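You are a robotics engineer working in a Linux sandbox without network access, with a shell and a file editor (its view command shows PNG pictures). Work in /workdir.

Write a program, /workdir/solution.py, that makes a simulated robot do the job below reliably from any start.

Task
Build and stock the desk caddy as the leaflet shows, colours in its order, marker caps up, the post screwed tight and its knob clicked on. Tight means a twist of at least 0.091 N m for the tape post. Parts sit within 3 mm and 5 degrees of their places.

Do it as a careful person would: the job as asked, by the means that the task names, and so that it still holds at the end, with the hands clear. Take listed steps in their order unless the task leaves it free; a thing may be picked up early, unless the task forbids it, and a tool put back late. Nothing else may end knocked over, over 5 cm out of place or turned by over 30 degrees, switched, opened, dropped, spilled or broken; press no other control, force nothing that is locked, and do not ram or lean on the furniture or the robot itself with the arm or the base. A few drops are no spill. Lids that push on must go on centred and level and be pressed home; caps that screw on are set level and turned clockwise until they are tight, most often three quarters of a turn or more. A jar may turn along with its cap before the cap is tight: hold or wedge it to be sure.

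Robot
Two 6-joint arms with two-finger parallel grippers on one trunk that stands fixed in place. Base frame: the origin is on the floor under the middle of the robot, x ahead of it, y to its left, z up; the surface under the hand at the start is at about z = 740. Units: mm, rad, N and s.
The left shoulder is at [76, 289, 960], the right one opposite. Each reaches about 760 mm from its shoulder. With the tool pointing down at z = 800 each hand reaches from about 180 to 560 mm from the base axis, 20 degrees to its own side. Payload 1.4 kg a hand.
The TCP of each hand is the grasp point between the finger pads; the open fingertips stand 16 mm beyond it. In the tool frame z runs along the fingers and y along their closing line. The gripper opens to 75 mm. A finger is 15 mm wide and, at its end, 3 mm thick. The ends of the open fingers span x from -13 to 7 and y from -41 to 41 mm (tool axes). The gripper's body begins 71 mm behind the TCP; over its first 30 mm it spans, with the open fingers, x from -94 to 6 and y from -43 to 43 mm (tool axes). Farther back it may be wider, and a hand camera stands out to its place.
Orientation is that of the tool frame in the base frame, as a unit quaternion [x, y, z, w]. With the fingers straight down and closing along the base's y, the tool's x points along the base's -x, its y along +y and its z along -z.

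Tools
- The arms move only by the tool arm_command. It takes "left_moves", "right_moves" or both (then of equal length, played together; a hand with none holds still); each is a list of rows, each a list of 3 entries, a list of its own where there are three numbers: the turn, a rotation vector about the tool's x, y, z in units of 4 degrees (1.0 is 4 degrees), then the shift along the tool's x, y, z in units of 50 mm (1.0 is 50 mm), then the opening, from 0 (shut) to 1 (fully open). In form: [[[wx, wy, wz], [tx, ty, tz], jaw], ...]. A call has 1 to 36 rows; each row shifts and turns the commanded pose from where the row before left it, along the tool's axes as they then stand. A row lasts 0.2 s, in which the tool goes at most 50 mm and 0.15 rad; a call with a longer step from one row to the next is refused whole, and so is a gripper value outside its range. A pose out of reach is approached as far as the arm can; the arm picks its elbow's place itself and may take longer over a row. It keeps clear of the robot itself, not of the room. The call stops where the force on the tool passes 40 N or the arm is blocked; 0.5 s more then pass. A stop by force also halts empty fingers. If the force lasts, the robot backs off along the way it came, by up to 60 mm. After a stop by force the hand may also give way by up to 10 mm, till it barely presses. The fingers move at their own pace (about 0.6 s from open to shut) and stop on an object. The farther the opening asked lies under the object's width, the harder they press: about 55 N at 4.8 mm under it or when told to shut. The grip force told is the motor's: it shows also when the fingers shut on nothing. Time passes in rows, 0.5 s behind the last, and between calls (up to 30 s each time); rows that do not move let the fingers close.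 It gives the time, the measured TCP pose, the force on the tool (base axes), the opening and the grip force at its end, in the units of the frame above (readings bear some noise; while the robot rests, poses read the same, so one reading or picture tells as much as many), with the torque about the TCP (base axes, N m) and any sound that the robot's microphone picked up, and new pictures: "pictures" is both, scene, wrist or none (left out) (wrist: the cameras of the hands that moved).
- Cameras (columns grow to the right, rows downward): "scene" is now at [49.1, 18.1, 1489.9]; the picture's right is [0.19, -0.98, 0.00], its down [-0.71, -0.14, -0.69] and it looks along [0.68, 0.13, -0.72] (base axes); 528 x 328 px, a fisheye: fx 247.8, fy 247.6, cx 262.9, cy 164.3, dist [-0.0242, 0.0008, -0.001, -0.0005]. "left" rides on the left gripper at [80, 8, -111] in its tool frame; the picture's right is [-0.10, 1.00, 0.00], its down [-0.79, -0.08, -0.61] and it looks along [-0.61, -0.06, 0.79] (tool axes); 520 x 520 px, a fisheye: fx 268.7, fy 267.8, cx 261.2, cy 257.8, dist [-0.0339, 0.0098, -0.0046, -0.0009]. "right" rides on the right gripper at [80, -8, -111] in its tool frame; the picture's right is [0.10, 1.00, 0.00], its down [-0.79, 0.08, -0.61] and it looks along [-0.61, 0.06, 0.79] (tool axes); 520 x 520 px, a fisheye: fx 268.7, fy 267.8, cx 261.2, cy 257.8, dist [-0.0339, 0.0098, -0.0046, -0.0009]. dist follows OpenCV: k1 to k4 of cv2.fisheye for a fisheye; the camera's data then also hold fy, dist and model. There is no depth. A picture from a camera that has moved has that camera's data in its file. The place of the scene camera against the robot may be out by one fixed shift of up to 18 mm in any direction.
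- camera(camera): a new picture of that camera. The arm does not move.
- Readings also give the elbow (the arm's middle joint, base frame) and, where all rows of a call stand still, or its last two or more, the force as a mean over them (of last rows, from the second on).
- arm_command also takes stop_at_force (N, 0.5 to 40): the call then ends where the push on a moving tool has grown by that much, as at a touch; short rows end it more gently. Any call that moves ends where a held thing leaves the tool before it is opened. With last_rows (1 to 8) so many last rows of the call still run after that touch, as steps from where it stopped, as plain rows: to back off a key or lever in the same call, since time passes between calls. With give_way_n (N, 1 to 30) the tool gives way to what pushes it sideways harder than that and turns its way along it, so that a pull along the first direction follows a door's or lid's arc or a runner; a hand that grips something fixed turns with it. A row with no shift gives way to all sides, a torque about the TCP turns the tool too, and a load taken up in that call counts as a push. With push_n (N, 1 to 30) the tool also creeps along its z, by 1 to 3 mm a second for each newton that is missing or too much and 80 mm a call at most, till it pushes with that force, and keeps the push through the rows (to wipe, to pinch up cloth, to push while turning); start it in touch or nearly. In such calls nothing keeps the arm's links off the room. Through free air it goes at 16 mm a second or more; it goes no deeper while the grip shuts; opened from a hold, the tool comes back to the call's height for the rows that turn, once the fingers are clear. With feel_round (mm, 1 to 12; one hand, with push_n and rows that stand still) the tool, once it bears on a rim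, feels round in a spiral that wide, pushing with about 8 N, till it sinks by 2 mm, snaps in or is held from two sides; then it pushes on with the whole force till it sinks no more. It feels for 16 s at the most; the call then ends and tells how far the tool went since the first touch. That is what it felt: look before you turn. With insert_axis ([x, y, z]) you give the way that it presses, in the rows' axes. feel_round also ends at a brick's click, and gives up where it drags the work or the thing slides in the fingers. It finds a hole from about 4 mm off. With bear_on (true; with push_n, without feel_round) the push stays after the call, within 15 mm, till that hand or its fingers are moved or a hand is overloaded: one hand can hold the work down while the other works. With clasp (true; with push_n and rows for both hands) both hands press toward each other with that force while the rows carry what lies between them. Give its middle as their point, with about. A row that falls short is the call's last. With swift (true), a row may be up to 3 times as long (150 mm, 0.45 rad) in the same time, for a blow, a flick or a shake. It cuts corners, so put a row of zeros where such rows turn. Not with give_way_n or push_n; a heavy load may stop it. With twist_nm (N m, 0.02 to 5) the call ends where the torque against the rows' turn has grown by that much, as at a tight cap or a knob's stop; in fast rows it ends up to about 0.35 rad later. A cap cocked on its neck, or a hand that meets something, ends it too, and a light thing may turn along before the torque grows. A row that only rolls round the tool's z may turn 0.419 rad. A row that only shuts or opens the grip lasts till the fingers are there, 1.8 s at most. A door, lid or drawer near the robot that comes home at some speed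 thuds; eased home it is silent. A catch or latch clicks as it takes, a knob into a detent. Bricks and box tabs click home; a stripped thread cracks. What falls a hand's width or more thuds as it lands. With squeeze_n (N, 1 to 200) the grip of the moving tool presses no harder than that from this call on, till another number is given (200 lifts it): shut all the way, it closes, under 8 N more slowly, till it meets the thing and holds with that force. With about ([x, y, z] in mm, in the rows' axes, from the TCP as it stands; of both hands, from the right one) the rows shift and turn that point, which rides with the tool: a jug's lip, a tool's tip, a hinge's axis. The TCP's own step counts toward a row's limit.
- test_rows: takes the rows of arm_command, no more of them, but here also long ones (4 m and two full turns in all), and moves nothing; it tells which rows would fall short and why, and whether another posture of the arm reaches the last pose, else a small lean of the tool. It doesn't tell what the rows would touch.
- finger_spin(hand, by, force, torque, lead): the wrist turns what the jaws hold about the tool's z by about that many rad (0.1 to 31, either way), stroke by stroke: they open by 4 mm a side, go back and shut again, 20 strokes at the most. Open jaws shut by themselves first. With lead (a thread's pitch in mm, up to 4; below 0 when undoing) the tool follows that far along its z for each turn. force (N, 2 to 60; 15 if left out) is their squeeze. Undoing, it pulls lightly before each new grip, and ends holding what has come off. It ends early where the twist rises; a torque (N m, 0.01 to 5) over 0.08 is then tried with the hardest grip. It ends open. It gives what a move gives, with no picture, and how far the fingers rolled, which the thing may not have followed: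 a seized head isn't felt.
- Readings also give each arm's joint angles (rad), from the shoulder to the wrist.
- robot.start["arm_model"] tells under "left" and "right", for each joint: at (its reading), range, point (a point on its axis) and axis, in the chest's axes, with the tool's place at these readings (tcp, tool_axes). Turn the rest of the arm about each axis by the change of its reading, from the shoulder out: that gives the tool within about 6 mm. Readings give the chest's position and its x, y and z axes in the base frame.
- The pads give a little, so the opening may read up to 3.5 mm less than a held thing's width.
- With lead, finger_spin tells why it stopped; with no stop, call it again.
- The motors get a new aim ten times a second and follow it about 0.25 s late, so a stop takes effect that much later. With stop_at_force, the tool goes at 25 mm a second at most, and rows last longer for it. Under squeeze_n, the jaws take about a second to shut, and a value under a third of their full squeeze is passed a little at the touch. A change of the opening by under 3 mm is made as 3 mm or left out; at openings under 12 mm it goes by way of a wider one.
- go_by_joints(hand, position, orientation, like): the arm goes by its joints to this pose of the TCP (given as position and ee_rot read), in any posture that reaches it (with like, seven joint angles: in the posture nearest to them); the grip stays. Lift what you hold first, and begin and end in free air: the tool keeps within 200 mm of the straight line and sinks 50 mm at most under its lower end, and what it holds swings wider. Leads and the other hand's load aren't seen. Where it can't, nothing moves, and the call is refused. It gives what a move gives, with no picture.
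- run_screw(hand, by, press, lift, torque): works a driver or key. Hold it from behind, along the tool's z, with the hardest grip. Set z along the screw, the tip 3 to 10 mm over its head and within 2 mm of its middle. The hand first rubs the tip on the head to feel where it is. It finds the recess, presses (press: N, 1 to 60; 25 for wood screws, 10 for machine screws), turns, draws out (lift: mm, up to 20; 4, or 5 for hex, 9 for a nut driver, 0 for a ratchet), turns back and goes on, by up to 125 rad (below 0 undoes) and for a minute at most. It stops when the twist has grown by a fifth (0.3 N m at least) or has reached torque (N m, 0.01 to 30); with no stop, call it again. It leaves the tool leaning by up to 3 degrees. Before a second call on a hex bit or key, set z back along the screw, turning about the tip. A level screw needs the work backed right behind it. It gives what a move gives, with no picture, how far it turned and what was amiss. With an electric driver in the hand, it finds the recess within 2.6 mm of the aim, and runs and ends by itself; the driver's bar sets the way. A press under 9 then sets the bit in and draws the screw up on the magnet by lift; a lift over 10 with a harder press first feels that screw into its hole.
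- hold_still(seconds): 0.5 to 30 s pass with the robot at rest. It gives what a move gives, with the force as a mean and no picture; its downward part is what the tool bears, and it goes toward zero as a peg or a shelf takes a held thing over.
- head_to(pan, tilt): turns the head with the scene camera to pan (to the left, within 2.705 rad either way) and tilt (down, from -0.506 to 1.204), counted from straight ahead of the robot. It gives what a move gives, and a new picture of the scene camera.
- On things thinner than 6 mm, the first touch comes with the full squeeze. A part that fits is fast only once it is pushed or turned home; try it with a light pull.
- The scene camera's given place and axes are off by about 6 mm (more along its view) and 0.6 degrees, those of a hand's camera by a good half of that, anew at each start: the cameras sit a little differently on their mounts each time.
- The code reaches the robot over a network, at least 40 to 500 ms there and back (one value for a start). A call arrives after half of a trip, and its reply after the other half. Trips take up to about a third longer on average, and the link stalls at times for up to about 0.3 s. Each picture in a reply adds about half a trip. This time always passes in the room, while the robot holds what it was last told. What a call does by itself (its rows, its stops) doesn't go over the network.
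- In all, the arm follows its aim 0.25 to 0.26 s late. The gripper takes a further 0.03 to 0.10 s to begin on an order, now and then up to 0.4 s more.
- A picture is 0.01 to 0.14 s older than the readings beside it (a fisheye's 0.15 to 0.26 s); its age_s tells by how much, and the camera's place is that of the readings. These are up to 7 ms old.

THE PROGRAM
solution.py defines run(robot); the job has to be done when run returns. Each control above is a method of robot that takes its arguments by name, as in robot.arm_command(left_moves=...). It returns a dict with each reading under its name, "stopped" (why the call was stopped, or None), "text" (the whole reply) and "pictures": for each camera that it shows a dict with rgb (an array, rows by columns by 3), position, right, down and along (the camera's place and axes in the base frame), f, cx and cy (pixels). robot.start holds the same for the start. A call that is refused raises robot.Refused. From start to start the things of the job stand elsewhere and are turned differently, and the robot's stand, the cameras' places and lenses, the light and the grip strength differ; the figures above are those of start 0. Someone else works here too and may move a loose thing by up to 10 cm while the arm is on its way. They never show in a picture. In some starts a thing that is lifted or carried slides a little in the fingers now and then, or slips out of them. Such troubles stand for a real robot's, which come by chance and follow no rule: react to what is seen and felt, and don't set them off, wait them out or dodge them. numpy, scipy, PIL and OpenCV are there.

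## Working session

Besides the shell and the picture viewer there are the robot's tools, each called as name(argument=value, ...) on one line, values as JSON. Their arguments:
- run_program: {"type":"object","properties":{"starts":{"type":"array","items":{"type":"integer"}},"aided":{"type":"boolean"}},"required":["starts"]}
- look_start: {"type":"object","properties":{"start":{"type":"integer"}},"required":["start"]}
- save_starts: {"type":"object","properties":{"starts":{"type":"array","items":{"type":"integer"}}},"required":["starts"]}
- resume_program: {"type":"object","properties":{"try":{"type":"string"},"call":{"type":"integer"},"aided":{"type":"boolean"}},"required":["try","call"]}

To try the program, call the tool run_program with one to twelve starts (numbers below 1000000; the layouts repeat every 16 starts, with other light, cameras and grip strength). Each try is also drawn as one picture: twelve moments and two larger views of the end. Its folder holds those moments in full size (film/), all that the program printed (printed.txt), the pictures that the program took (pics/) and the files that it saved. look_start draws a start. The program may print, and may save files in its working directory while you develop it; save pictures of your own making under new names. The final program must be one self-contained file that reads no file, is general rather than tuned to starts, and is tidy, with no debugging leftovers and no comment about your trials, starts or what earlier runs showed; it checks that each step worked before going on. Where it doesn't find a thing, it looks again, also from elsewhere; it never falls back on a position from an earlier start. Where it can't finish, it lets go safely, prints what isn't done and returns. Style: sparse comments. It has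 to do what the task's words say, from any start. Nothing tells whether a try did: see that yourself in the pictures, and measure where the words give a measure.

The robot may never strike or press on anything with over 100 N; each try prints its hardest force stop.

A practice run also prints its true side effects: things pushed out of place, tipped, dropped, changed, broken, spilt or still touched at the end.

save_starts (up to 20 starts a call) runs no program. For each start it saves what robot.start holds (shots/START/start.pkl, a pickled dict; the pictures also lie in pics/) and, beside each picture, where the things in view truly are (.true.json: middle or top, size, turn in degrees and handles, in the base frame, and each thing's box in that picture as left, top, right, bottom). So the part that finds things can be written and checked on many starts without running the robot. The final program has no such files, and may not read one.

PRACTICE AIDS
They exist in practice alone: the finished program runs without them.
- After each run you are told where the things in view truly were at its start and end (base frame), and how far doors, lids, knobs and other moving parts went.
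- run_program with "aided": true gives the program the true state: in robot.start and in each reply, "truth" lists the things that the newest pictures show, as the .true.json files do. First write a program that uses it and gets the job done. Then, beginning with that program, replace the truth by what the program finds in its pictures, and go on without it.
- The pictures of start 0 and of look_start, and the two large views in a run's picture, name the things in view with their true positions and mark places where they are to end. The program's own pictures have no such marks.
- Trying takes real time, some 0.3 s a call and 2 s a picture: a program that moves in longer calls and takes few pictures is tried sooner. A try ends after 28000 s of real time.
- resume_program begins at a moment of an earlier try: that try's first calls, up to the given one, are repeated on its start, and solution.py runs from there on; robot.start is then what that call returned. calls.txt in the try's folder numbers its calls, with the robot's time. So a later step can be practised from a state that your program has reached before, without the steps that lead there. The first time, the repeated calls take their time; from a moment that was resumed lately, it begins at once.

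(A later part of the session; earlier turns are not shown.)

```bash
cd /workdir && ls runs/044_start202 && for s in 200 201 202 203 204 205 206 207 208 209 210 211; do echo -n "$s calls: "; wc -l < runs/044_start$s/calls.txt | tr '\n' ' '; echo -n " pics: "; ls runs/044_start$s/pics/*.png | wc -l | tr '\n' ' '; tail -1 runs/044_start$s/calls.txt | cut -c1-100; done; sed -n 1,12p runs/044_start202/calls.txt | cut -c1-220; cat dev/pw.py; cat runs/044_start202/printed.txt
```

```text
calls.txt
film
film.png
pics
printed.txt
solution.py
200 calls: 793  pics: 180 793 1648.4 s arm_command
201 calls: 1083  pics: 227 1083 2349.9 s arm_command
202 calls: 868  pics: 189 868 1764.2 s arm_command
203 calls: 810  pics: 183 810 1580.8 s arm_command
204 calls: 804  pics: 179 804 1500.0 s arm_command
205 calls: 794  pics: 177 794 1443.6 s arm_command
206 calls: 754  pics: 168 754 1377.0 s arm_command
207 calls: 775  pics: 174 775 1383.0 s arm_command
208 calls: 775  pics: 174 775 1617.4 s arm_command
209 calls: 994  pics: 212 994 2152.7 s arm_command
210 calls: 804  pics: 180 804 1537.0 s arm_command
211 calls: 769  pics: 168 769 1408.2 s arm_command
1 0.8 s go_by_joints
2 3.9 s arm_command
3 4.9 s go_by_joints
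4 7.4 s arm_command
5 8.8 s head_to
6 31.4 s go_by_joints
7 34.2 s arm_command
8 35.1 s arm_command
9 36.4 s go_by_joints
10 39.1 s arm_command
11 40.0 s arm_command
12 41.2 s go_by_joints
import sys,glob
from PIL import Image, ImageDraw
run,start,n,size=sys.argv[1],sys.argv[2],int(sys.argv[3]),int(sys.argv[4]); C=sys.argv[5:]
S=Image.new('RGB',(n*size,-(-len(C)//n)*size))
for i,c in enumerate(C):
    f=glob.glob(f'/workdir/runs/{int(run):03d}_start{start}/pics/{int(c):03d}_*.png')[0]; im=Image.open(f).convert('RGB').point(lambda v:255*(v/255)**0.75)
    im=im.rotate(180).crop((90,150,430,490)) if im.height==520 else im.crop((140,30,390,280))
    im=im.resize((size,size),Image.LANCZOS); ImageDraw.Draw(im).text((4,4),c,fill='red'); S.paste(im,(i%n*size,i//n*size))
S.save('/workdir/tmp/a.png')
The caddy is built and stocked.
```

```bash
cd /workdir && python dev/pw.py 44 202 8 220 $(seq 10 49) && cp tmp/a.png tmp/a202.png && python dev/pw.py 44 209 8 220 $(seq 10 65) && cp tmp/a.png tmp/a209.png
```

```text
Traceback (most recent call last):
  File "/workdir/dev/pw.py", line 6, in <module>
    f=glob.glob(f'/workdir/runs/{int(run):03d}_start{start}/pics/{int(c):03d}_*.png')[0]; im=Image.open(f).convert('RGB').point(lambda v:255*(v/255)**0.75)
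      ~~~~~~~~~~~~~~~~~~~~~~~~~~~~~~~~~~~~~~~~~~~~~~~~~~~~~~~~~~~~~~~~~~~~~~~~~~~~~~~^^^
IndexError: list index out of range
```

View /workdir/tmp/a202.png

```text
The path /workdir/tmp/a202.png does not exist. Please provide a valid path.
```

```bash
cd /workdir && ls runs/044_start202/pics/*.png | xargs -n1 basename | head -80 | tr '\n' ' '; echo; ls runs/044_start209/pics/*.png | xargs -n1 basename | head -90 | tr '\n' ' '
```

```text
000_left.png 000_right.png 000_scene.png 006_scene.png 010_left.png 014_left.png 018_left.png 022_left.png 028_right.png 032_right.png 036_right.png 040_right.png 044_scene.png 048_left.png 050_left.png 056_left.png 062_left.png 064_left.png 082_right.png 088_left.png 090_left.png 108_right.png 114_left.png 116_left.png 124_left.png 127_left.png 129_left.png 134_left.png 137_left.png 139_left.png 153_right.png 159_left.png 161_left.png 168_left.png 172_left.png 173_scene.png 176_left.png 178_left.png 182_left.png 187_left.png 189_left.png 196_left.png 200_left.png 201_scene.png 204_left.png 206_left.png 211_left.png 215_left.png 217_left.png 224_left.png 228_left.png 230_scene.png 233_left.png 235_left.png 239_left.png 242_left.png 244_left.png 253_left.png 257_left.png 258_scene.png 261_left.png 263_left.png 267_left.png 270_left.png 272_left.png 279_left.png 283_left.png 284_scene.png 287_left.png 289_left.png 295_left.png 298_left.png 300_left.png 308_left.png 312_left.png 313_scene.png 316_left.png 318_left.png 322_left.png 325_left.png 
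000_left.png 000_right.png 000_scene.png 006_scene.png 010_left.png 014_left.png 018_left.png 022_left.png 028_right.png 032_right.png 036_right.png 040_right.png 044_scene.png 048_left.png 050_left.png 055_left.png 059_left.png 061_left.png 092_right.png 098_left.png 1000_right.png 1004_right.png 1005_scene.png 1008_right.png 1010_right.png 1016_right.png 1019_right.png 101_left.png 1021_right.png 1027_right.png 1031_right.png 1034_right.png 1037_right.png 1042_left.png 129_right.png 135_left.png 137_left.png 151_right.png 156_left.png 159_left.png 166_left.png 169_left.png 172_left.png 177_left.png 180_left.png 182_left.png 189_left.png 193_left.png 197_scene.png 200_left.png 202_left.png 207_left.png 210_left.png 212_left.png 239_right.png 245_left.png 247_left.png 254_left.png 260_right.png 262_right.png 266_right.png 269_right.png 271_right.png 278_right.png 282_right.png 283_scene.png 288_left.png 290_left.png 294_left.png 297_left.png 299_left.png 306_left.png 310_left.png 311_scene.png 314_left.png 316_left.png 321_left.png 324_left.png 326_left.png 334_left.png 338_left.png 339_scene.png 342_left.png 344_left.png 349_left.png 352_left.png 354_left.png 361_left.png 366_left.png 367_scene.png xargs: basename: terminated by signal 13
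xargs: basename: terminated by signal 13
```

```bash
cd /workdir && python dev/pw.py 44 202 6 280 44 48 50 56 62 64 82 88 90 108 114 116 124 127 129 134 137 139 153 159 161 168 172 173 && cp tmp/a.png tmp/a202.png && python dev/pw.py 44 209 6 280 44 48 50 55 59 61 92 98 101 129 135 137 151 156 159 166 169 172 177 180 182 189 193 197 200 202 207 210 212 239 245 247 254 260 262 266 && cp tmp/a.png tmp/a209.png
```

```text
(no output)
```

View /workdir/tmp/a202.png

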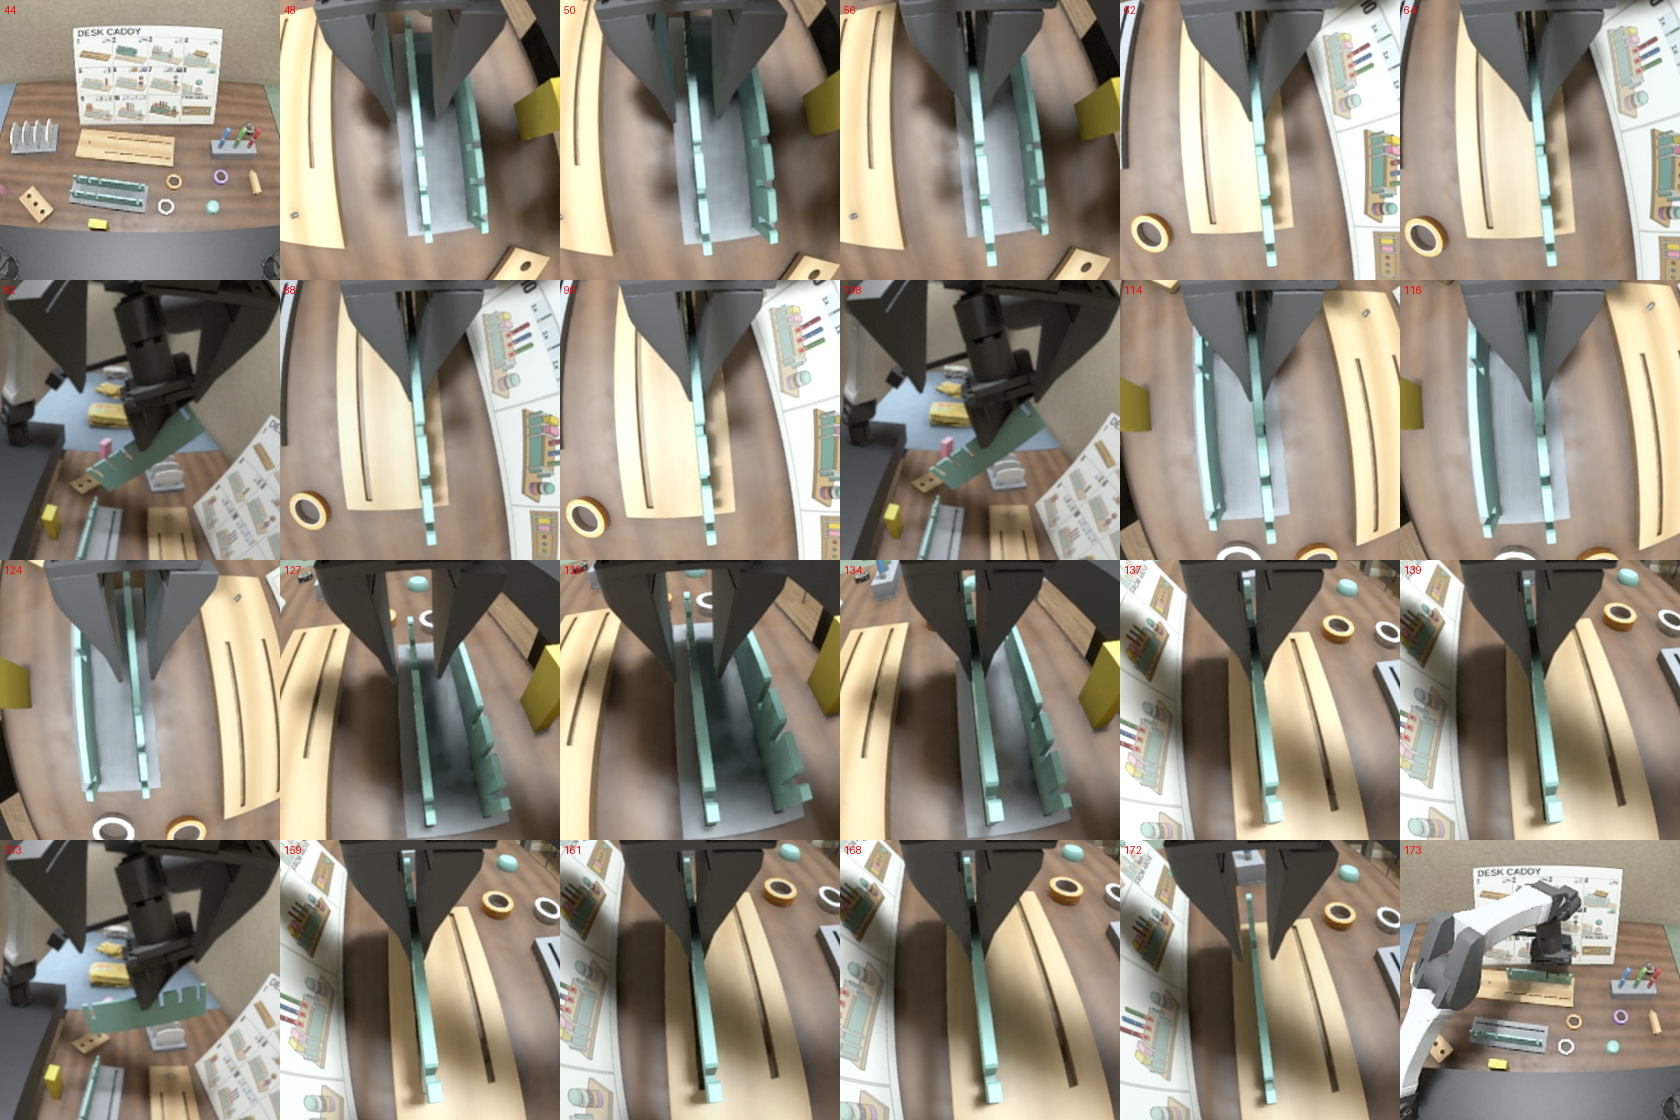

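View /workdir/tmp/a209.png

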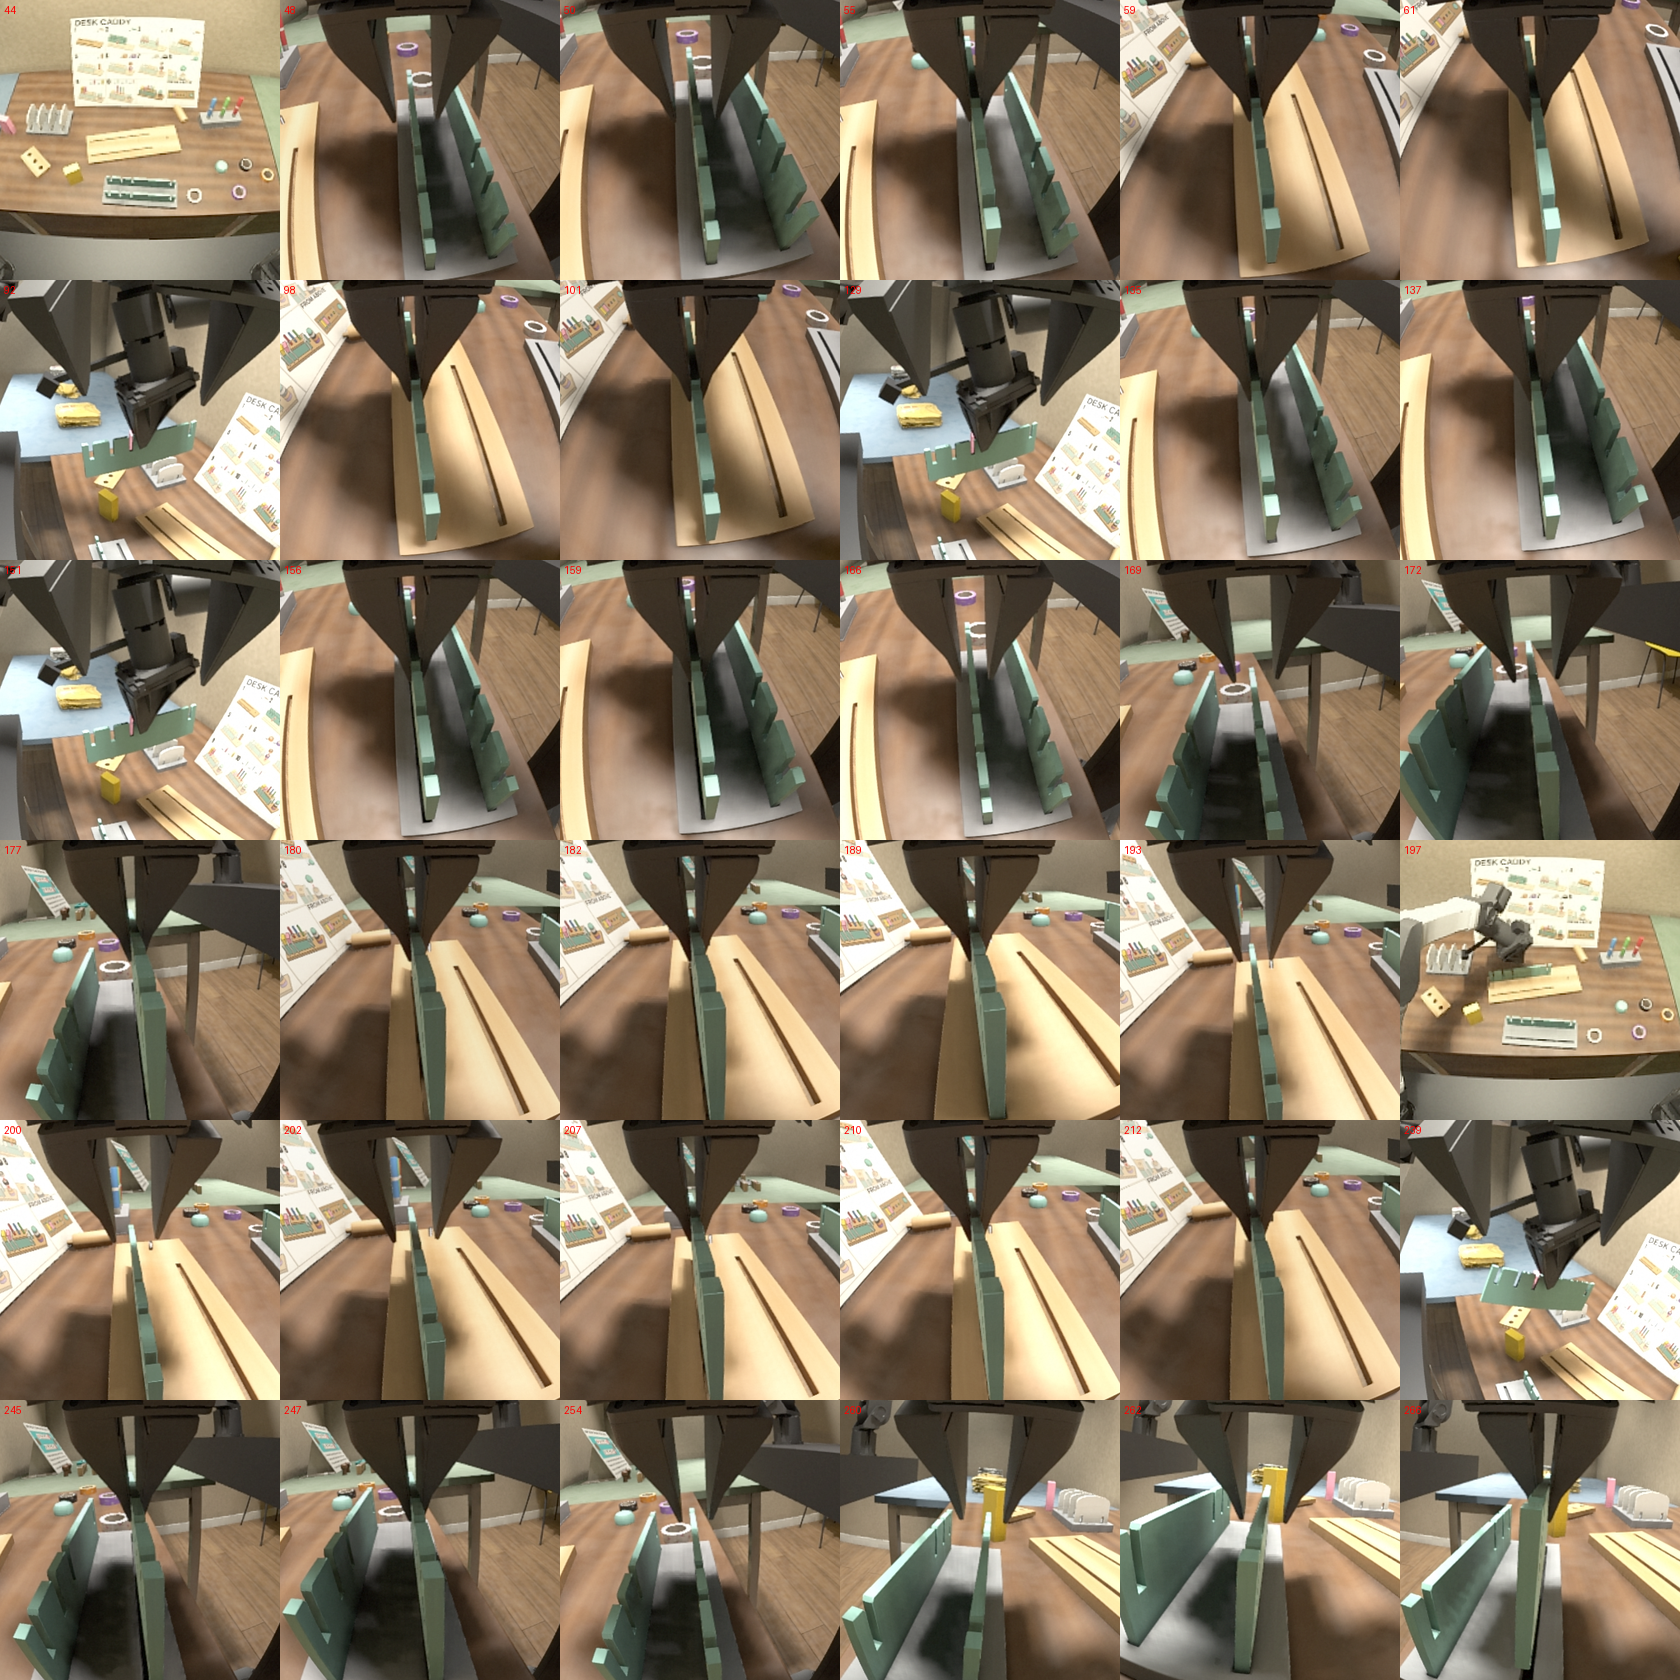

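```bash
cd /workdir && cat dev/harness.sh; cat dev/tr.sh; cat dev/full.py | head -120; cat dev/ed.py; cat dev/src/i_rig.py
```

```text
cat > /workdir/solution.py <<EOT
import sys; sys.path.insert(0,'/workdir/dev')
from lib import *
def run(robot):
    job,first=begin(robot${1:+,'$1'}); job.run()
EOT
for d in /workdir/runs/$(printf %03d $1)_*; do echo == $(basename $d) $(stat -c %y $d/log.txt | cut -c12-19); grep -E "TROUBLE|STOPPED|SHORT|doubts \[.+\]|find again|seek|check |ODD|Error" $d/log.txt | grep -v "'snap'}" | cut -c1-${3:-130} | awk '{k=$0; sub(/^\[[0-9]+\]/,"",k); if (k!=p) print; p=k}' | head -${2:-12}; done
import sys; sys.path.insert(0,'/workdir/dev')
from lib import *
def run(robot):
    job,first=begin(robot)
    job.survey(); checkpoint(job,0)
    for i,step in enumerate(job.steps()):
        job.insist(job.install,step); checkpoint(job,i+1)
        if step.kind=='post': job.insist(job.screw_tight); checkpoint(job,'tight')
def sub(f,a,b,n=1):
    f='/workdir/dev/src/'+f; s=open(f).read(); assert a in s,(f,a); open(f,'w').write(s.replace(a,b,n))
def between(f,a,b,new):
    f='/workdir/dev/src/'+f; s=open(f).read(); i=s.index(a); j=len(s) if b is None else s.index(b,i+1); open(f,'w').write(s[:i]+new+s[j:])
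# ---------------------------------------------------------------- the robot

HEAD_TILT = 1.05


def tool_pose(side, place, yaw=0.0, lean=0.0, roll=0.0):
    """A pose of the left hand, or its mirror image for the right: turned, leaning forward and rolled by so many degrees."""
    return frame(np.multiply(place, (1, side, 1)), rot(Z, side * yaw * DEG) @ rot(Y, -lean * DEG) @ rot(X, -side * roll * DEG) @ DOWN)


ASIDE, SHOWING = ((190, 500, 1010), 50), ((370, 90, 1010), 0, 20)


class Rig:
    """Moves the arms and takes pictures, keeping the estimate up to date."""

    def __init__(self, robot):
        self.robot, self.world = robot, World()
        self.arms = [Arm(self.world, name, robot.start) for name in ("left", "right")]
        self.head, self.sounds, self.errand, self.attempt = None, "", None, 0

    def call(self, tool, **arguments):
        reply = getattr(self.robot, tool)(**arguments)
        odd(tool, reply); record(self, tool, reply)  #D
        self.sounds += str(reply.get("heard")) * ("heard" in reply)
        for arm in self.arms:
            arm.read(reply)
        if reply["stopped"]:
            for arm in self.arms:
                if arm.name + "_moves" in arguments:
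                    self.lose_command(arm)
        for arm in self.arms:
            if arm.held and (arm.width < arm.grasp.width / 2 - 1 or "left the tool" in str(reply["stopped"]) and arm.name + "_moves" in arguments):
                thing, arm.held = arm.held, None
                thing.parent, thing.local, thing.known = None, shifted(thing.pose(), (TABLE - thing.lowest()) * Z), False
                raise Trouble(f"the {thing} has slipped out of the hand")
        return reply

    def lose_command(self, arm):
        """After a stop the robot goes on from about where the hand is."""
        arm.command = linkage(arm.side, arm.q)[0]

    def other(self, arm):
        return self.arms[arm is self.arms[0]]

    def look(self, arm=None):
        """Takes in a picture of a hand's camera, or of the head's."""
        if arm:
            reply = self.call("arm_command", **{arm.name + "_moves": arm.rows([arm.command])}, pictures="wrist")
            picture = Picture(reply["pictures"][arm.name], arm.camera)
        else:
            data = (self.robot.camera(camera="scene") if self.head else self.call("head_to", pan=0, tilt=HEAD_TILT))["pictures"]["scene"]
            self.head = self.head or Body(self.world, "camera", None, None, camera_pose(data), loose(11, 11, 0.6, 0.6))
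            picture = Picture(data, self.head)
        snap(self, picture)  #D
        self.world.look(picture)
        show(self, picture)  #D
        return picture

    def sync(self, arm):
        """Makes the commanded pose exactly known again; the hand has to be in free air."""
        here = linkage(arm.side, np.clip(arm.q + arm.trim, JOINT_LOW + 0.01, JOINT_HIGH - 0.01))[0]
        with suppress(self.robot.Refused):
            self.call("go_by_joints", hand=arm.name, position=here[:3, 3].tolist(), orientation=Rotation.from_matrix(here[:3, :3]).as_quat().tolist())
            arm.command, arm.push = here, np.zeros(6)

    def play(self, arm, rows, **options):
        """Runs rows; False if the robot has stopped them."""
        for i in range(0, len(rows), 36):
            if self.call("arm_command", **{arm.name + "_moves": rows[i:i + 36]}, **options)["stopped"]:
                return False
        return True

    def follow(self, arm, qs, free=True, newtons=0.0):
        """Takes the joints through a series of angles, one row each."""
        done = self.play(arm, arm.rows(arm.lead(qs, newtons)) + arm.rows([arm.command]))
        if done and free and np.abs(arm.aim - arm.q).max() > 0.06:
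            note("SHORT", (arm.aim - arm.q) * 1000)  #D
            self.lose_command(arm)
            arm.berth += 4
            return False
        if done and free:
            arm.learn()
        return done

    def trace(self, arm, tools, free=True, newtons=0.0):
        return self.follow(arm, arm.joints_to(np.array(tools))[0], free, newtons)

    def line(self, arm, tool, stride=12.0, free=True):
        """Moves the tool straight to a pose, slowing down at the end."""
        start = arm.pose()
        step = twist(inverse(start) @ tool)
        length = max(norm(step[:3]), 250 * norm(step[3:]), 0.1)
        left = np.r_[np.arange(9, length, stride)[::-1], 5, 2.5, 1, 0]
        return self.trace(arm, [blend(tool, start, t) for t in left[left < length] / length], free)

    def settle(self, arm, tool):
        for tolerance in (1.5, 2, 3, 6):
            if not self.line(arm, tool, 8):
                break
            note("   settle", arm.pose()[:3, 3] - tool[:3, 3])  #D
            if norm(arm.pose()[:3, 3] - tool[:3, 3]) < tolerance:
                return
        raise Trouble(f"the {arm.name} hand has met something")

    def bodies(self, arm):
        """The convex bodies that go with a hand as it moves."""
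        load = carried(arm.held, arm.held.local) if arm.held else []
        return hand_solids(arm.width if arm.held else max(arm.width, arm.jaw)) + load

    def travel(self, arm, tool, alone=True):
        """Takes the tool to a pose, round everything in the way."""
        if alone:
            self.step_aside(self.other(arm))
        self.errand = arm, tool
        self.sync(arm)
        goal = arm.joints_to(tool)[0]
        path = plan_path(arm, goal, self.bodies(arm))
        if path is None:
            raise Trouble(f"no free way for the {arm.name} hand")
        ending = goal + np.outer((0.45, 0.2, 0.07, 0), np.r_[[arm.angles()], path][-2] - goal)
        if not self.follow(arm, np.r_[path[:-1], ending]):
            raise Trouble(f"the {arm.name} hand was stopped on its way")

    def note_mishap(self):
        if self.errand:
            self.errand[0].mishaps.append(self.errand[1])
        self.errand = None

    def forget_mishaps(self):
        self.errand = None
        for arm in self.arms:
            arm.mishaps.clear()

    def is_aside(self, arm):
        return norm(arm.pose()[:3, 3] - tool_pose(arm.side, *ASIDE)[:3, 3]) < 40

    def step_aside(self, arm):
        if not self.is_aside(arm):
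            self.sync(arm)
            path = plan_path(arm, arm.joints_to(tool_pose(arm.side, *ASIDE))[0], self.bodies(arm))
            if path is None or not self.follow(arm, path):
                raise Trouble(f"the {arm.name} hand can't get out of the way")

    def set_jaw(self, arm, opening, squeeze=200):
        arm.jaw = float(opening)
        self.play(arm, arm.rows([arm.command] * (5 if squeeze < 200 else 2)), squeeze_n=squeeze)

    def relax(self, arm):
        """Takes the command back to where the hand is, so that it presses on nothing."""
        arm.push = np.zeros(6)
        self.play(arm, arm.rows([linkage(arm.side, arm.q + arm.trim)[0]]))
```

```bash
cd /workdir && cat dev/src/f_arm.py dev/src/e_world.py
```

```text
# ---------------------------------------------------------------- the arms

FRICTION_BAND = np.array([4.6, 14.5, 8, 5.3, 7.2, 7.4]) * 1e-3
STIFFNESS = np.array([80.0, 80, 80, 40, 15, 15])
OFFSETS, FLEX, PLAY, STAND, WANDER = (slice(6 * i, 6 * i + 6) for i in range(5))
WANDER_SPREAD = np.array([0.08, 0.05, 0.05, 0.1, 0.08, 0.08]) * DEG
BALL_RADIUS = 48.0
BALL = Solid(BALL_RADIUS * unit(grid(*[(-1, 0, 1)] * 3)))


def read_pose(reply, name):
    return frame(reply[name + "_position"], Rotation.from_quat(reply[name + "_ee_rot"]).as_matrix())


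def camera_pose(data):
    u, _, vt = np.linalg.svd(np.array([data["right"], data["down"], data["along"]], float).T)
    return frame(data["position"], u @ vt)


class Arm:
    """Where a hand truly is: its joint readings, corrected by errors that the pictures reveal."""

    def __init__(self, world, name, start):
        self.world, self.name, self.side = world, name, 1 if name == "left" else -1
        self.errors = np.zeros(30)
        self.errors[FLEX] = np.array([0, 0.04, 0.04, 0.5, 0.9, 0]) * DEG
        self.errors[PLAY] = np.array([-0.16, -0.04, 0, 0, -0.04, -0.05]) * DEG
        self.at = world.enrol(self, np.r_[np.array([1, 1, 1, 2.5, 2, 2.5, 0, 0.06, 0.08, 0.25, 0.6, 0.5]) * DEG,
                                          np.full(6, 0.03 * DEG), loose(9, 9, 0.5, 0.01), WANDER_SPREAD])
        self.lag, self.push, self.trim, self.band = np.zeros(6), np.zeros(6), np.zeros(6), FRICTION_BAND
        self.command, self.jaw, self.held, self.grasp, self.berth = read_pose(start, name), FULL_OPENING, None, None, 2.0
        self.mishaps = []
        self.q = self.aim = joints_for(self.side, self.command)[0]
        mount = inverse(read_pose(start, name)) @ camera_pose(start["pictures"][name])
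        self.camera = Body(world, "camera", None, self, mount, loose(2.8, 2.8, 0.35, 0.35))
        self.fingers = [Body(world, kind, None, self, np.eye(4)) for kind in ("left finger", "right finger")]
        self.palm = Body(world, "palm", None, self, np.eye(4))
        self.read(start)
        world.arms.append(self)

    def read(self, reply):
        q = joints_for(self.side, read_pose(reply, self.name))[0]
        self.lag = np.clip(self.lag + (q - self.q) / 0.003, -1, 1)
        self.unsettle(np.exp(-np.maximum(np.abs(q - self.q) - 0.001, 0) / 0.02))
        self.q, self.width = q, reply[self.name + "_gripper_width"]
        self.force, self.torque = np.array(reply[self.name + "_force"]), np.array(reply[self.name + "_wrist_torque"])
        self.grip = reply[self.name + "_grip_force"]  #D
        for finger, sign in zip(self.fingers, (-1, 1)):
            finger.local = frame(sign * self.width / 2 * Y)
        self.cached = None

    def unsettle(self, kept, more=1.0):
        at = slice(self.at.start + WANDER.start, self.at.stop)
        self.errors[WANDER] *= kept
        self.world.forget(at, kept * np.ones(6), more * WANDER_SPREAD * np.sqrt(1 - kept ** 2))
        self.cached = None

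    def nudge(self, d):
        self.errors += d
        self.cached = None

    def stand(self):
        return frame(shoulder(self.side)) @ motion(self.errors[STAND]) @ frame(-shoulder(self.side))

    def bias(self, q):
        return self.errors[OFFSETS] + self.errors[FLEX] * joint_loads(self.side, q)

    def true_pose(self, q):
        return self.stand() @ linkage(self.side, q + self.bias(q))[0]

    def joints_to(self, T):
        """The angles at which the tool truly has this pose, and the stretch left."""
        q, spare = joints_for(self.side, inverse(self.stand()) @ T)
        return q - self.bias(q - self.bias(q)), spare

    def state(self):
        if self.cached is None:
            loads = joint_loads(self.side, self.q)
            T, points, axes = linkage(self.side, self.angles() + self.bias(self.q))
            stand = self.stand()
            points, axes = apply(stand, points), axes @ stand[:3, :3].T
            J = np.r_[np.cross(points, axes).T, axes.T]
            self.cached = stand @ T, np.c_[J, J * loads, J * self.lag, adjoint(frame(shoulder(self.side))), J]
        return self.cached

    def pose(self):
        return self.state()[0]

    def jacobian(self):
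        J = np.zeros((6, len(self.world.covariance)))
        J[:, self.at] = self.state()[1]
        return J

    def balls(self, q):
        """The centres of balls that cover the links between the shoulder and the hand."""
        _, P, axes = linkage(self.side, q + self.bias(q))
        elbow, wrist, hand = P[..., 2, :], P[..., 3, :], P[..., 4, :]
        bend = elbow + FOREARM[0] * spin(2, -self.side * q[..., 0]) @ spin(1, q[..., 1] + q[..., 2]) @ X
        centres = [P[..., 1, :] + t * (elbow - P[..., 1, :]) for t in (0.4, 0.6, 0.8, 1)] + [wrist, hand]
        centres += [wrist + t * (bend - wrist) for t in (0.2, 0.4, 0.6, 0.8, 1)] + [hand + 58 * self.side * axes[..., 4, :]]
        return apply(self.stand(), np.stack(centres, -2))

    def solids(self):
        """The convex bodies of the whole arm, each with its owner and pose."""
        hand = [(body, solid, body.pose()) for body in self.fingers + [self.palm] for solid in body.shape.solids]
        return hand + [(self, BALL, frame(centre)) for centre in self.balls(self.q)]

    def blockers(self, picture):
        if picture.camera is self.camera:
            return [entry + (1.5,) for entry in self.solids() if entry[0] is not self and entry[1] not in CAMERA_SOLIDS]
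        return [entry + (4.0,) for entry in self.solids()]

    def mishaps_at(self, tools):
        """How often things have gone wrong lately with the tool about at each of some poses."""
        return sum((norm(tools[:, :3, 3] - T[:3, 3]) < 30) & ((tools[:, :3, :3] * T[:3, :3]).sum((1, 2)) > 2.9) for T in self.mishaps)

    def angles(self):
        """The readings, corrected by the joints' present play."""
        return self.q + self.errors[PLAY] * self.lag + self.errors[WANDER]

    def lead(self, qs, newtons=0.0):
        """The poses to command so that the joints go through these angles in spite of play and friction, pressing down if held up."""
        poses, last = [], self.angles()
        for q in qs:
            self.push = np.where(np.abs(q - last) > 0.0007, np.sign(q - last), 0.6 * self.push)
            self.aim, last = q - self.errors[PLAY] * np.where(np.abs(self.push) == 1, self.push, self.lag) - self.errors[WANDER], q
            T, points, axes = linkage(self.side, q)
            strain = newtons * np.cross(axes, points - T[:3, 3])[:, 2] / 1000 / STIFFNESS
            poses.append(linkage(self.side, np.clip(self.aim + self.band * self.push + self.trim + strain, JOINT_LOW, JOINT_HIGH))[0])
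        return poses

    def learn(self):
        """Adapts the allowance for friction to where a free move has ended."""
        with open("learn.pkl", "ab") as f: pickle.dump((LOG["calls"], self.side, self.aim, self.q, self.push, self.band, self.trim), f)  #D
        miss = np.clip(self.aim - self.q, -0.01, 0.01) * (np.abs(self.push) == 1)
        self.band = np.clip(self.band + 0.04 * miss * self.push, 0.5 * FRICTION_BAND, 2 * FRICTION_BAND)
        self.trim += 0.04 * miss

    def rows(self, poses):
        """The rows that take the command through these poses."""
        rows = []
        for T in poses:
            start, step = self.command, twist(inverse(self.command) @ T)
            count = int(max(norm(step[:3]) / 49, norm(step[3:]) / 0.147)) + 1
            for k in range(count):
                following = blend(start, T, (k + 1) / count)
                step, self.command = twist(inverse(self.command) @ following), following
                rows.append([(step[3:] / (4 * DEG)).tolist(), (step[:3] / 50).tolist(), self.jaw / FULL_OPENING])
        return rows
# ---------------------------------------------------------------- the estimate of all poses


def loose(xy, z, tilt, yaw):
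    """The spread of a pose, in mm and degrees."""
    return np.array([xy, xy, z, tilt * DEG, tilt * DEG, yaw * DEG])


Match = namedtuple("Match", "edges colour share count fits")
SWELL = 0.25  # by how many pixels a whole outline may look too fat or too thin


class Body:
    """Something with a pose relative to its parent (the room, if there is none)."""

    def __init__(self, world, kind, colour=None, parent=None, local=None, spread=None):
        self.world, self.kind, self.colour = world, kind, colour
        self.parent, self.local = parent, np.eye(4) if local is None else local
        self.at = None if spread is None else world.enrol(self, spread)
        self.known, self.misses, self.match = local is not None, 0, None

    def __str__(self):
        return f"{self.colour} {self.kind}" if self.kind in ("roll", "memo", "marker") else self.kind

    @property
    def shape(self):
        return SHAPES[self.kind]

    def pose(self):
        return self.local if self.parent is None else self.parent.pose() @ self.local

    def centre(self):
        return apply(self.pose(), self.shape.centre)

    def lowest(self):
        return apply(self.pose(), self.shape.points)[:, 2].min()

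    def jacobian(self):
        """How the body moves about the origin with each figure of the estimate."""
        J = np.zeros((6, len(self.world.covariance))) if self.parent is None else self.parent.jacobian()
        if self.at is not None:
            J[:, self.at] += adjoint(frame(self.pose()[:3, 3], None if self.parent is None else self.parent.pose()[:3, :3]))
        return J

    def nudge(self, d):
        self.local = frame(self.local[:3, 3] + d[:3], rot(d[3:], 1.0) @ self.local[:3, :3])

    def put(self, parent, local, spread):
        self.parent, self.local, self.known, self.misses = parent, local, True, 0
        self.world.forget(self.at, 0.0, spread)

    def loosen(self, spread, about=None):
        """Allows for a motion against the parent, about the body's origin or about a point in the parent's axes."""
        root = adjoint(frame(np.zeros(3) if about is None else about - self.local[:3, 3])) * spread
        self.world.covariance[self.at, self.at] += root @ root.T
        return root @ root.T

    def root(self):
        return self.parent.root() if isinstance(self.parent, Body) else self

    def family(self):
        return [self] + [b for child in self.world.things if child.parent is self for b in child.family()]


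class Outline:
    """The edges and colour spots of a body that one picture should show."""

    def __init__(self, body, picture, pose=None):
        self.body, pose = body, body.pose() if pose is None else pose
        eye = apply(inverse(pose), picture.eye)
        stride = max(1, int(norm(eye - body.shape.centre) / 300))
        self.points, self.directions, self.outward = body.shape.contour(eye)[::stride].swapaxes(0, 1)
        self.spots = body.shape.facing_spots(eye)

    def measure(self, picture, pose=None):
        pose = self.body.pose() if pose is None else pose
        W = apply(pose, self.points)
        self.uv, self.flow = picture.flow(W)
        along = picture.project(W + 0.5 * self.directions @ pose[:3, :3].T) - self.uv
        self.normals = unit(along)[:, ::-1] * (-1, 1)
        self.length = np.minimum(2.5 * norm(along), 1)
        self.rows = np.einsum("ni,nij->nj", self.normals, self.flow)
        self.swell = (unit(self.rows[:, :3]) * unit(self.outward @ pose[:3, :3].T)).sum(1)
        self.spot_uv, self.spot_flow = picture.flow(apply(pose, self.spots))
        return self

    def judge(self, picture, least):
        self.measure(picture)
        offsets, weights = picture.edges_near(self.uv, self.normals, np.full(len(self.uv), 2.0))
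        edges = np.average((np.abs(offsets) < 0.9) & (weights > 0.25), weights=self.length + 1e-6)
        colour = picture.likeness(self.body.colour, self.spot_uv).mean() if len(self.spots) >= 3 else 0.5
        return Match(edges, colour, self.share, len(self.points), edges + 0.25 * colour > least)


def climb(views, covariance, rng):
    """The small motion, within a spread, that best lays outlines on their pictures; and how well edges and colours agree."""
    values, vectors = np.linalg.eigh(covariance)
    root, lines = vectors * np.sqrt(np.maximum(values, 0)), []
    for picture, outlines in views:
        uv, flow, normals = (np.concatenate([getattr(o, name) for o in outlines]) for name in ("uv", "flow", "normals"))
        some = rng.permutation(len(uv))[:260 // len(views)]
        lines.append((picture, uv[some], flow[some] @ root, normals[some]))
    spots = [(picture, o.body.colour, o.spot_uv, o.spot_flow @ root) for picture, outlines in views for o in outlines if len(o.spots)]
    count, flow = sum(len(s[2]) for s in spots) + 1e-9, np.concatenate([line[2] for line in lines])

    def evidence(z):
        def moved(uv, flow):
            return uv + (z @ flow.reshape(-1, 6).T).reshape(len(z), -1, 2)
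        edges = sum(picture.ridge_at(moved(uv, f), normals).sum(1) for picture, uv, f, normals in lines)
        colour = sum(picture.likeness(c, moved(uv, f)).sum(1) for picture, c, uv, f in spots)
        return edges / len(flow), np.zeros(len(z)) + colour / count

    def merit(z):
        return np.dot((1, 0.4), evidence(z)) - 0.003 * (z * z).sum(1)

    gains, axes = np.linalg.eigh(np.einsum("nij,nik->jk", flow, flow) / len(flow))
    pixels = np.sqrt(np.maximum(gains, 1e-9))
    z = 1.3 * rng.normal(size=(int(np.clip(30 * np.prod(1 + pixels / 2), 100, 6000)), 6))
    z[0] = 0
    z = z[np.argsort(-merit(z))[:4 + len(z) // 250]]
    for step in np.geomspace(2.5, 0.35, 14):
        tries = z[:, None] + (rng.normal(size=(len(z), 14, 6)) * np.minimum(step / pixels, 0.5) * 0.7) @ axes.T
        tries[:, 0] = z
        merits = merit(tries.reshape(-1, 6)).reshape(len(z), -1)
        z = tries[np.arange(len(z)), merits.argmax(1)]
    z = z[merits.max(1).argmax()]
    return (root @ z, *np.ravel(evidence(z[None])))


class World:
    """A Kalman filter over the errors of the arms and cameras and the poses of all things, fed by edges."""

    def __init__(self):
        self.covariance, self.members = np.zeros((0, 0)), []
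        self.things, self.arms, self.back_wall = [], [], np.inf
        self.rng = np.random.default_rng(0)

    def enrol(self, member, spread):
        at = slice(len(self.covariance), len(self.covariance) + len(spread))
        self.covariance = block_diag(self.covariance, np.diag(np.square(spread)))
        self.members.append(member)
        return at

    def forget(self, at, kept, spread):
        self.covariance[at] *= np.reshape(kept, (-1, 1))
        self.covariance[:, at] *= kept
        self.covariance[at, at] += np.diag(np.square(spread))

    def shift(self, change):
        for member in self.members:
            member.nudge(change[member.at])

    def add(self, kind, colour, parent=None, local=None, spread=loose(1, 1, 1, 1)):
        self.things.append(Body(self, kind, colour, parent, local, spread))
        return self.things[-1]

    def present(self):
        return [thing for thing in self.things if thing.known and thing.root().known]

    def blockers(self, picture, without=()):
        """All convex bodies that can hide something: their owner, the body, its pose and a margin."""
        out = [(thing, solid, pose, 0.4) for thing in self.present() if thing not in without
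               for pose in [thing.pose()] for solid in thing.shape.solids]
        return out + picture.robot

    def visible(self, picture, W, owners, blockers):
        seen = picture.covers(picture.project(W))
        sight, distance = unit(W - picture.eye), norm(W - picture.eye)
        for owner, solid, pose, grow in blockers:
            to = apply(pose, solid.centre) - picture.eye
            reach = solid.radius + 2 * grow
            cone = np.sqrt(to @ to - reach ** 2) if to @ to > reach ** 2 else -np.inf
            near = np.flatnonzero(seen & (sight @ to > cone) & (distance > norm(to) - reach))
            if len(near):
                back = inverse(pose)
                margin = np.where(owners[near] == id(owner), -0.3, grow)[:, None]
                seen[near] &= ~solid.hides(apply(back, picture.eye), apply(back, W[near]), margin)
        return seen

    def outlines(self, picture, bodies, blockers=None):
        """What should be seen of some bodies."""
        outlines = [Outline(body, picture) for body in bodies]
        if not outlines:
            return []
        sets = [apply(o.body.pose(), np.r_[o.points, o.spots]) for o in outlines]
        owners = np.concatenate([np.full(len(P), id(o.body)) for P, o in zip(sets, outlines)])
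        seen = self.visible(picture, np.concatenate(sets), owners, self.blockers(picture) if blockers is None else blockers)
        for o, keep in zip(outlines, np.split(seen, np.cumsum([len(P) for P in sets]))):
            n = len(o.points)
            o.share = keep[:n].sum() / max(n, 1)
            o.points, o.directions, o.outward, o.spots = o.points[keep[:n]], o.directions[keep[:n]], o.outward[keep[:n]], o.spots[keep[n:]]
        return [o.measure(picture) for o in outlines if len(o.points) >= 6]

    def relative(self, picture, outlines):
        camera = picture.camera.jacobian()
        return np.concatenate([o.body.jacobian() - camera for o in outlines])

    def blur(self, outlines, reference):
        """How many pixels each outline may be off against a camera or another body."""
        J = reference.jacobian()
        S = [o.body.jacobian() - J for o in outlines]
        return np.array([np.sqrt(abs(np.mean(((o.rows @ (s @ self.covariance @ s.T)) * o.rows).sum(1)))) for o, s in zip(outlines, S)])

    def rough_fit(self, picture, outlines):
        """Lays outlines on the picture as one rigid group with the first; returns the change of the estimate."""
        S = self.relative(picture, outlines[:1])
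        spread = S @ self.covariance @ S.T
        move = climb([(picture, outlines)], spread, self.rng)[0]
        change = self.covariance @ S.T @ np.linalg.lstsq(spread, move, rcond=1e-14)[0]
        self.shift(change)
        picture.aim()
        return change

    def fine_fit(self, picture, outlines, change, reaches):
        """Fits outlines to their nearest edges; returns the change of the estimate and its new covariance."""
        S = self.relative(picture, outlines)
        cross = self.covariance @ S.T
        about = [adjoint(frame(apply(o.body.pose(), o.points.mean(0)))) * np.r_[[1] * 3, [0.5 / o.body.shape.radius] * 3]
                 * norm(o.body.centre() - picture.eye) / 2000 for o in outlines]
        slack = block_diag(*[a @ a.T for a in about])
        total = S @ cross + slack
        splits = np.cumsum([len(o.points) for o in outlines])[:-1]
        for reach in reaches:
            uv, normals = np.concatenate([o.measure(picture).uv for o in outlines]), np.concatenate([o.normals for o in outlines])
            found = picture.edges_near(uv, normals, np.full(len(uv), reach))
            offsets, weights = (np.split(a, splits) for a in found)
            step = np.zeros((len(outlines), 6))
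            for _ in range(3):
                A, b = [], []
                for o, d, w, s in zip(outlines, offsets, weights, step):
                    w = 3.0 * w * o.length / (1 + ((d - o.rows @ s) / (0.3 * reach)) ** 2) ** 2
                    weighted = o.rows.T * w - np.outer(o.rows.T @ (w * o.swell), w * o.swell) / (w @ o.swell ** 2 + SWELL ** -2)
                    A.append(weighted @ o.rows)
                    b.append(weighted @ d)
                A = block_diag(*A)
                gain = np.linalg.inv(np.eye(len(A)) + A @ total)
                pull = gain @ (np.concatenate(b) + A @ S @ change)
                step = (total @ pull - S @ change).reshape(-1, 6)
            self.shift(cross @ pull - change)
            change = cross @ pull
            picture.aim()
        covariance = self.covariance - cross @ gain @ A @ cross.T
        return change, (covariance + covariance.T) / 2

    def fit(self, picture, outlines, rough, least=0.48):
        """Takes in what a picture tells of those outlines that it bears out."""
        bodies, change = [o.body for o in outlines], np.zeros(len(self.covariance))
        if rough:
            change = self.rough_fit(picture, outlines)
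            outlines = self.outlines(picture, bodies)
        good, reaches = outlines, (3.5, 2.5, 2, 2)
        while good:
            change, covariance = self.fine_fit(picture, good, change, reaches)
            for o in outlines:
                o.body.match = o.judge(picture, least)
            kept = [o for o in good if o.body.match.fits]
            if len(kept) == len(good):
                self.covariance = covariance
                return True
            good, reaches = kept, (2.5, 2)
        self.shift(-change)
        picture.aim()
        return False

    def look(self, picture):
        """Updates the estimate from a picture; each thing's match then tells how well it was seen there."""
        fingers = [finger for arm in self.arms if arm.camera is picture.camera and not arm.held and arm.width > 25 for finger in arm.fingers]
        for body in self.things + fingers:
            body.match = None
        picture.robot = [entry for arm in self.arms for entry in arm.blockers(picture)] + [(self, DECK, np.eye(4), 2.0)]
        waiting = self.present() + fingers
        outlines = self.outlines(picture, waiting)
        while outlines:
            blur = self.blur(outlines, picture.camera)
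            first = np.argmax([np.sqrt(len(o.points)) / max(b, 1) for o, b in zip(outlines, blur)])
            outlines.insert(0, outlines.pop(first))
            carrier = outlines[0].body.root().parent
            close = self.blur(outlines, outlines[0].body) < (2.5 if blur[first] > 1.2 else 1.2)
            group = [o for o, near in zip(outlines, close) if near and o.body.root().parent is carrier]
            self.fit(picture, group, blur[first] > 1.2)
            waiting = [o.body for o in outlines if o not in group]
            outlines = self.outlines(picture, waiting)

    def seek(self, picture, body, spread, about=None, least=0.68):
        """Looks for a body in a wider spread, which is taken back if it is not there either."""
        added = body.loosen(spread, about)
        outlines = self.outlines(picture, [part for part in body.family() if part.known])
        if not (outlines and self.fit(picture, outlines, True, least)):
            self.covariance[body.at, body.at] -= added
```

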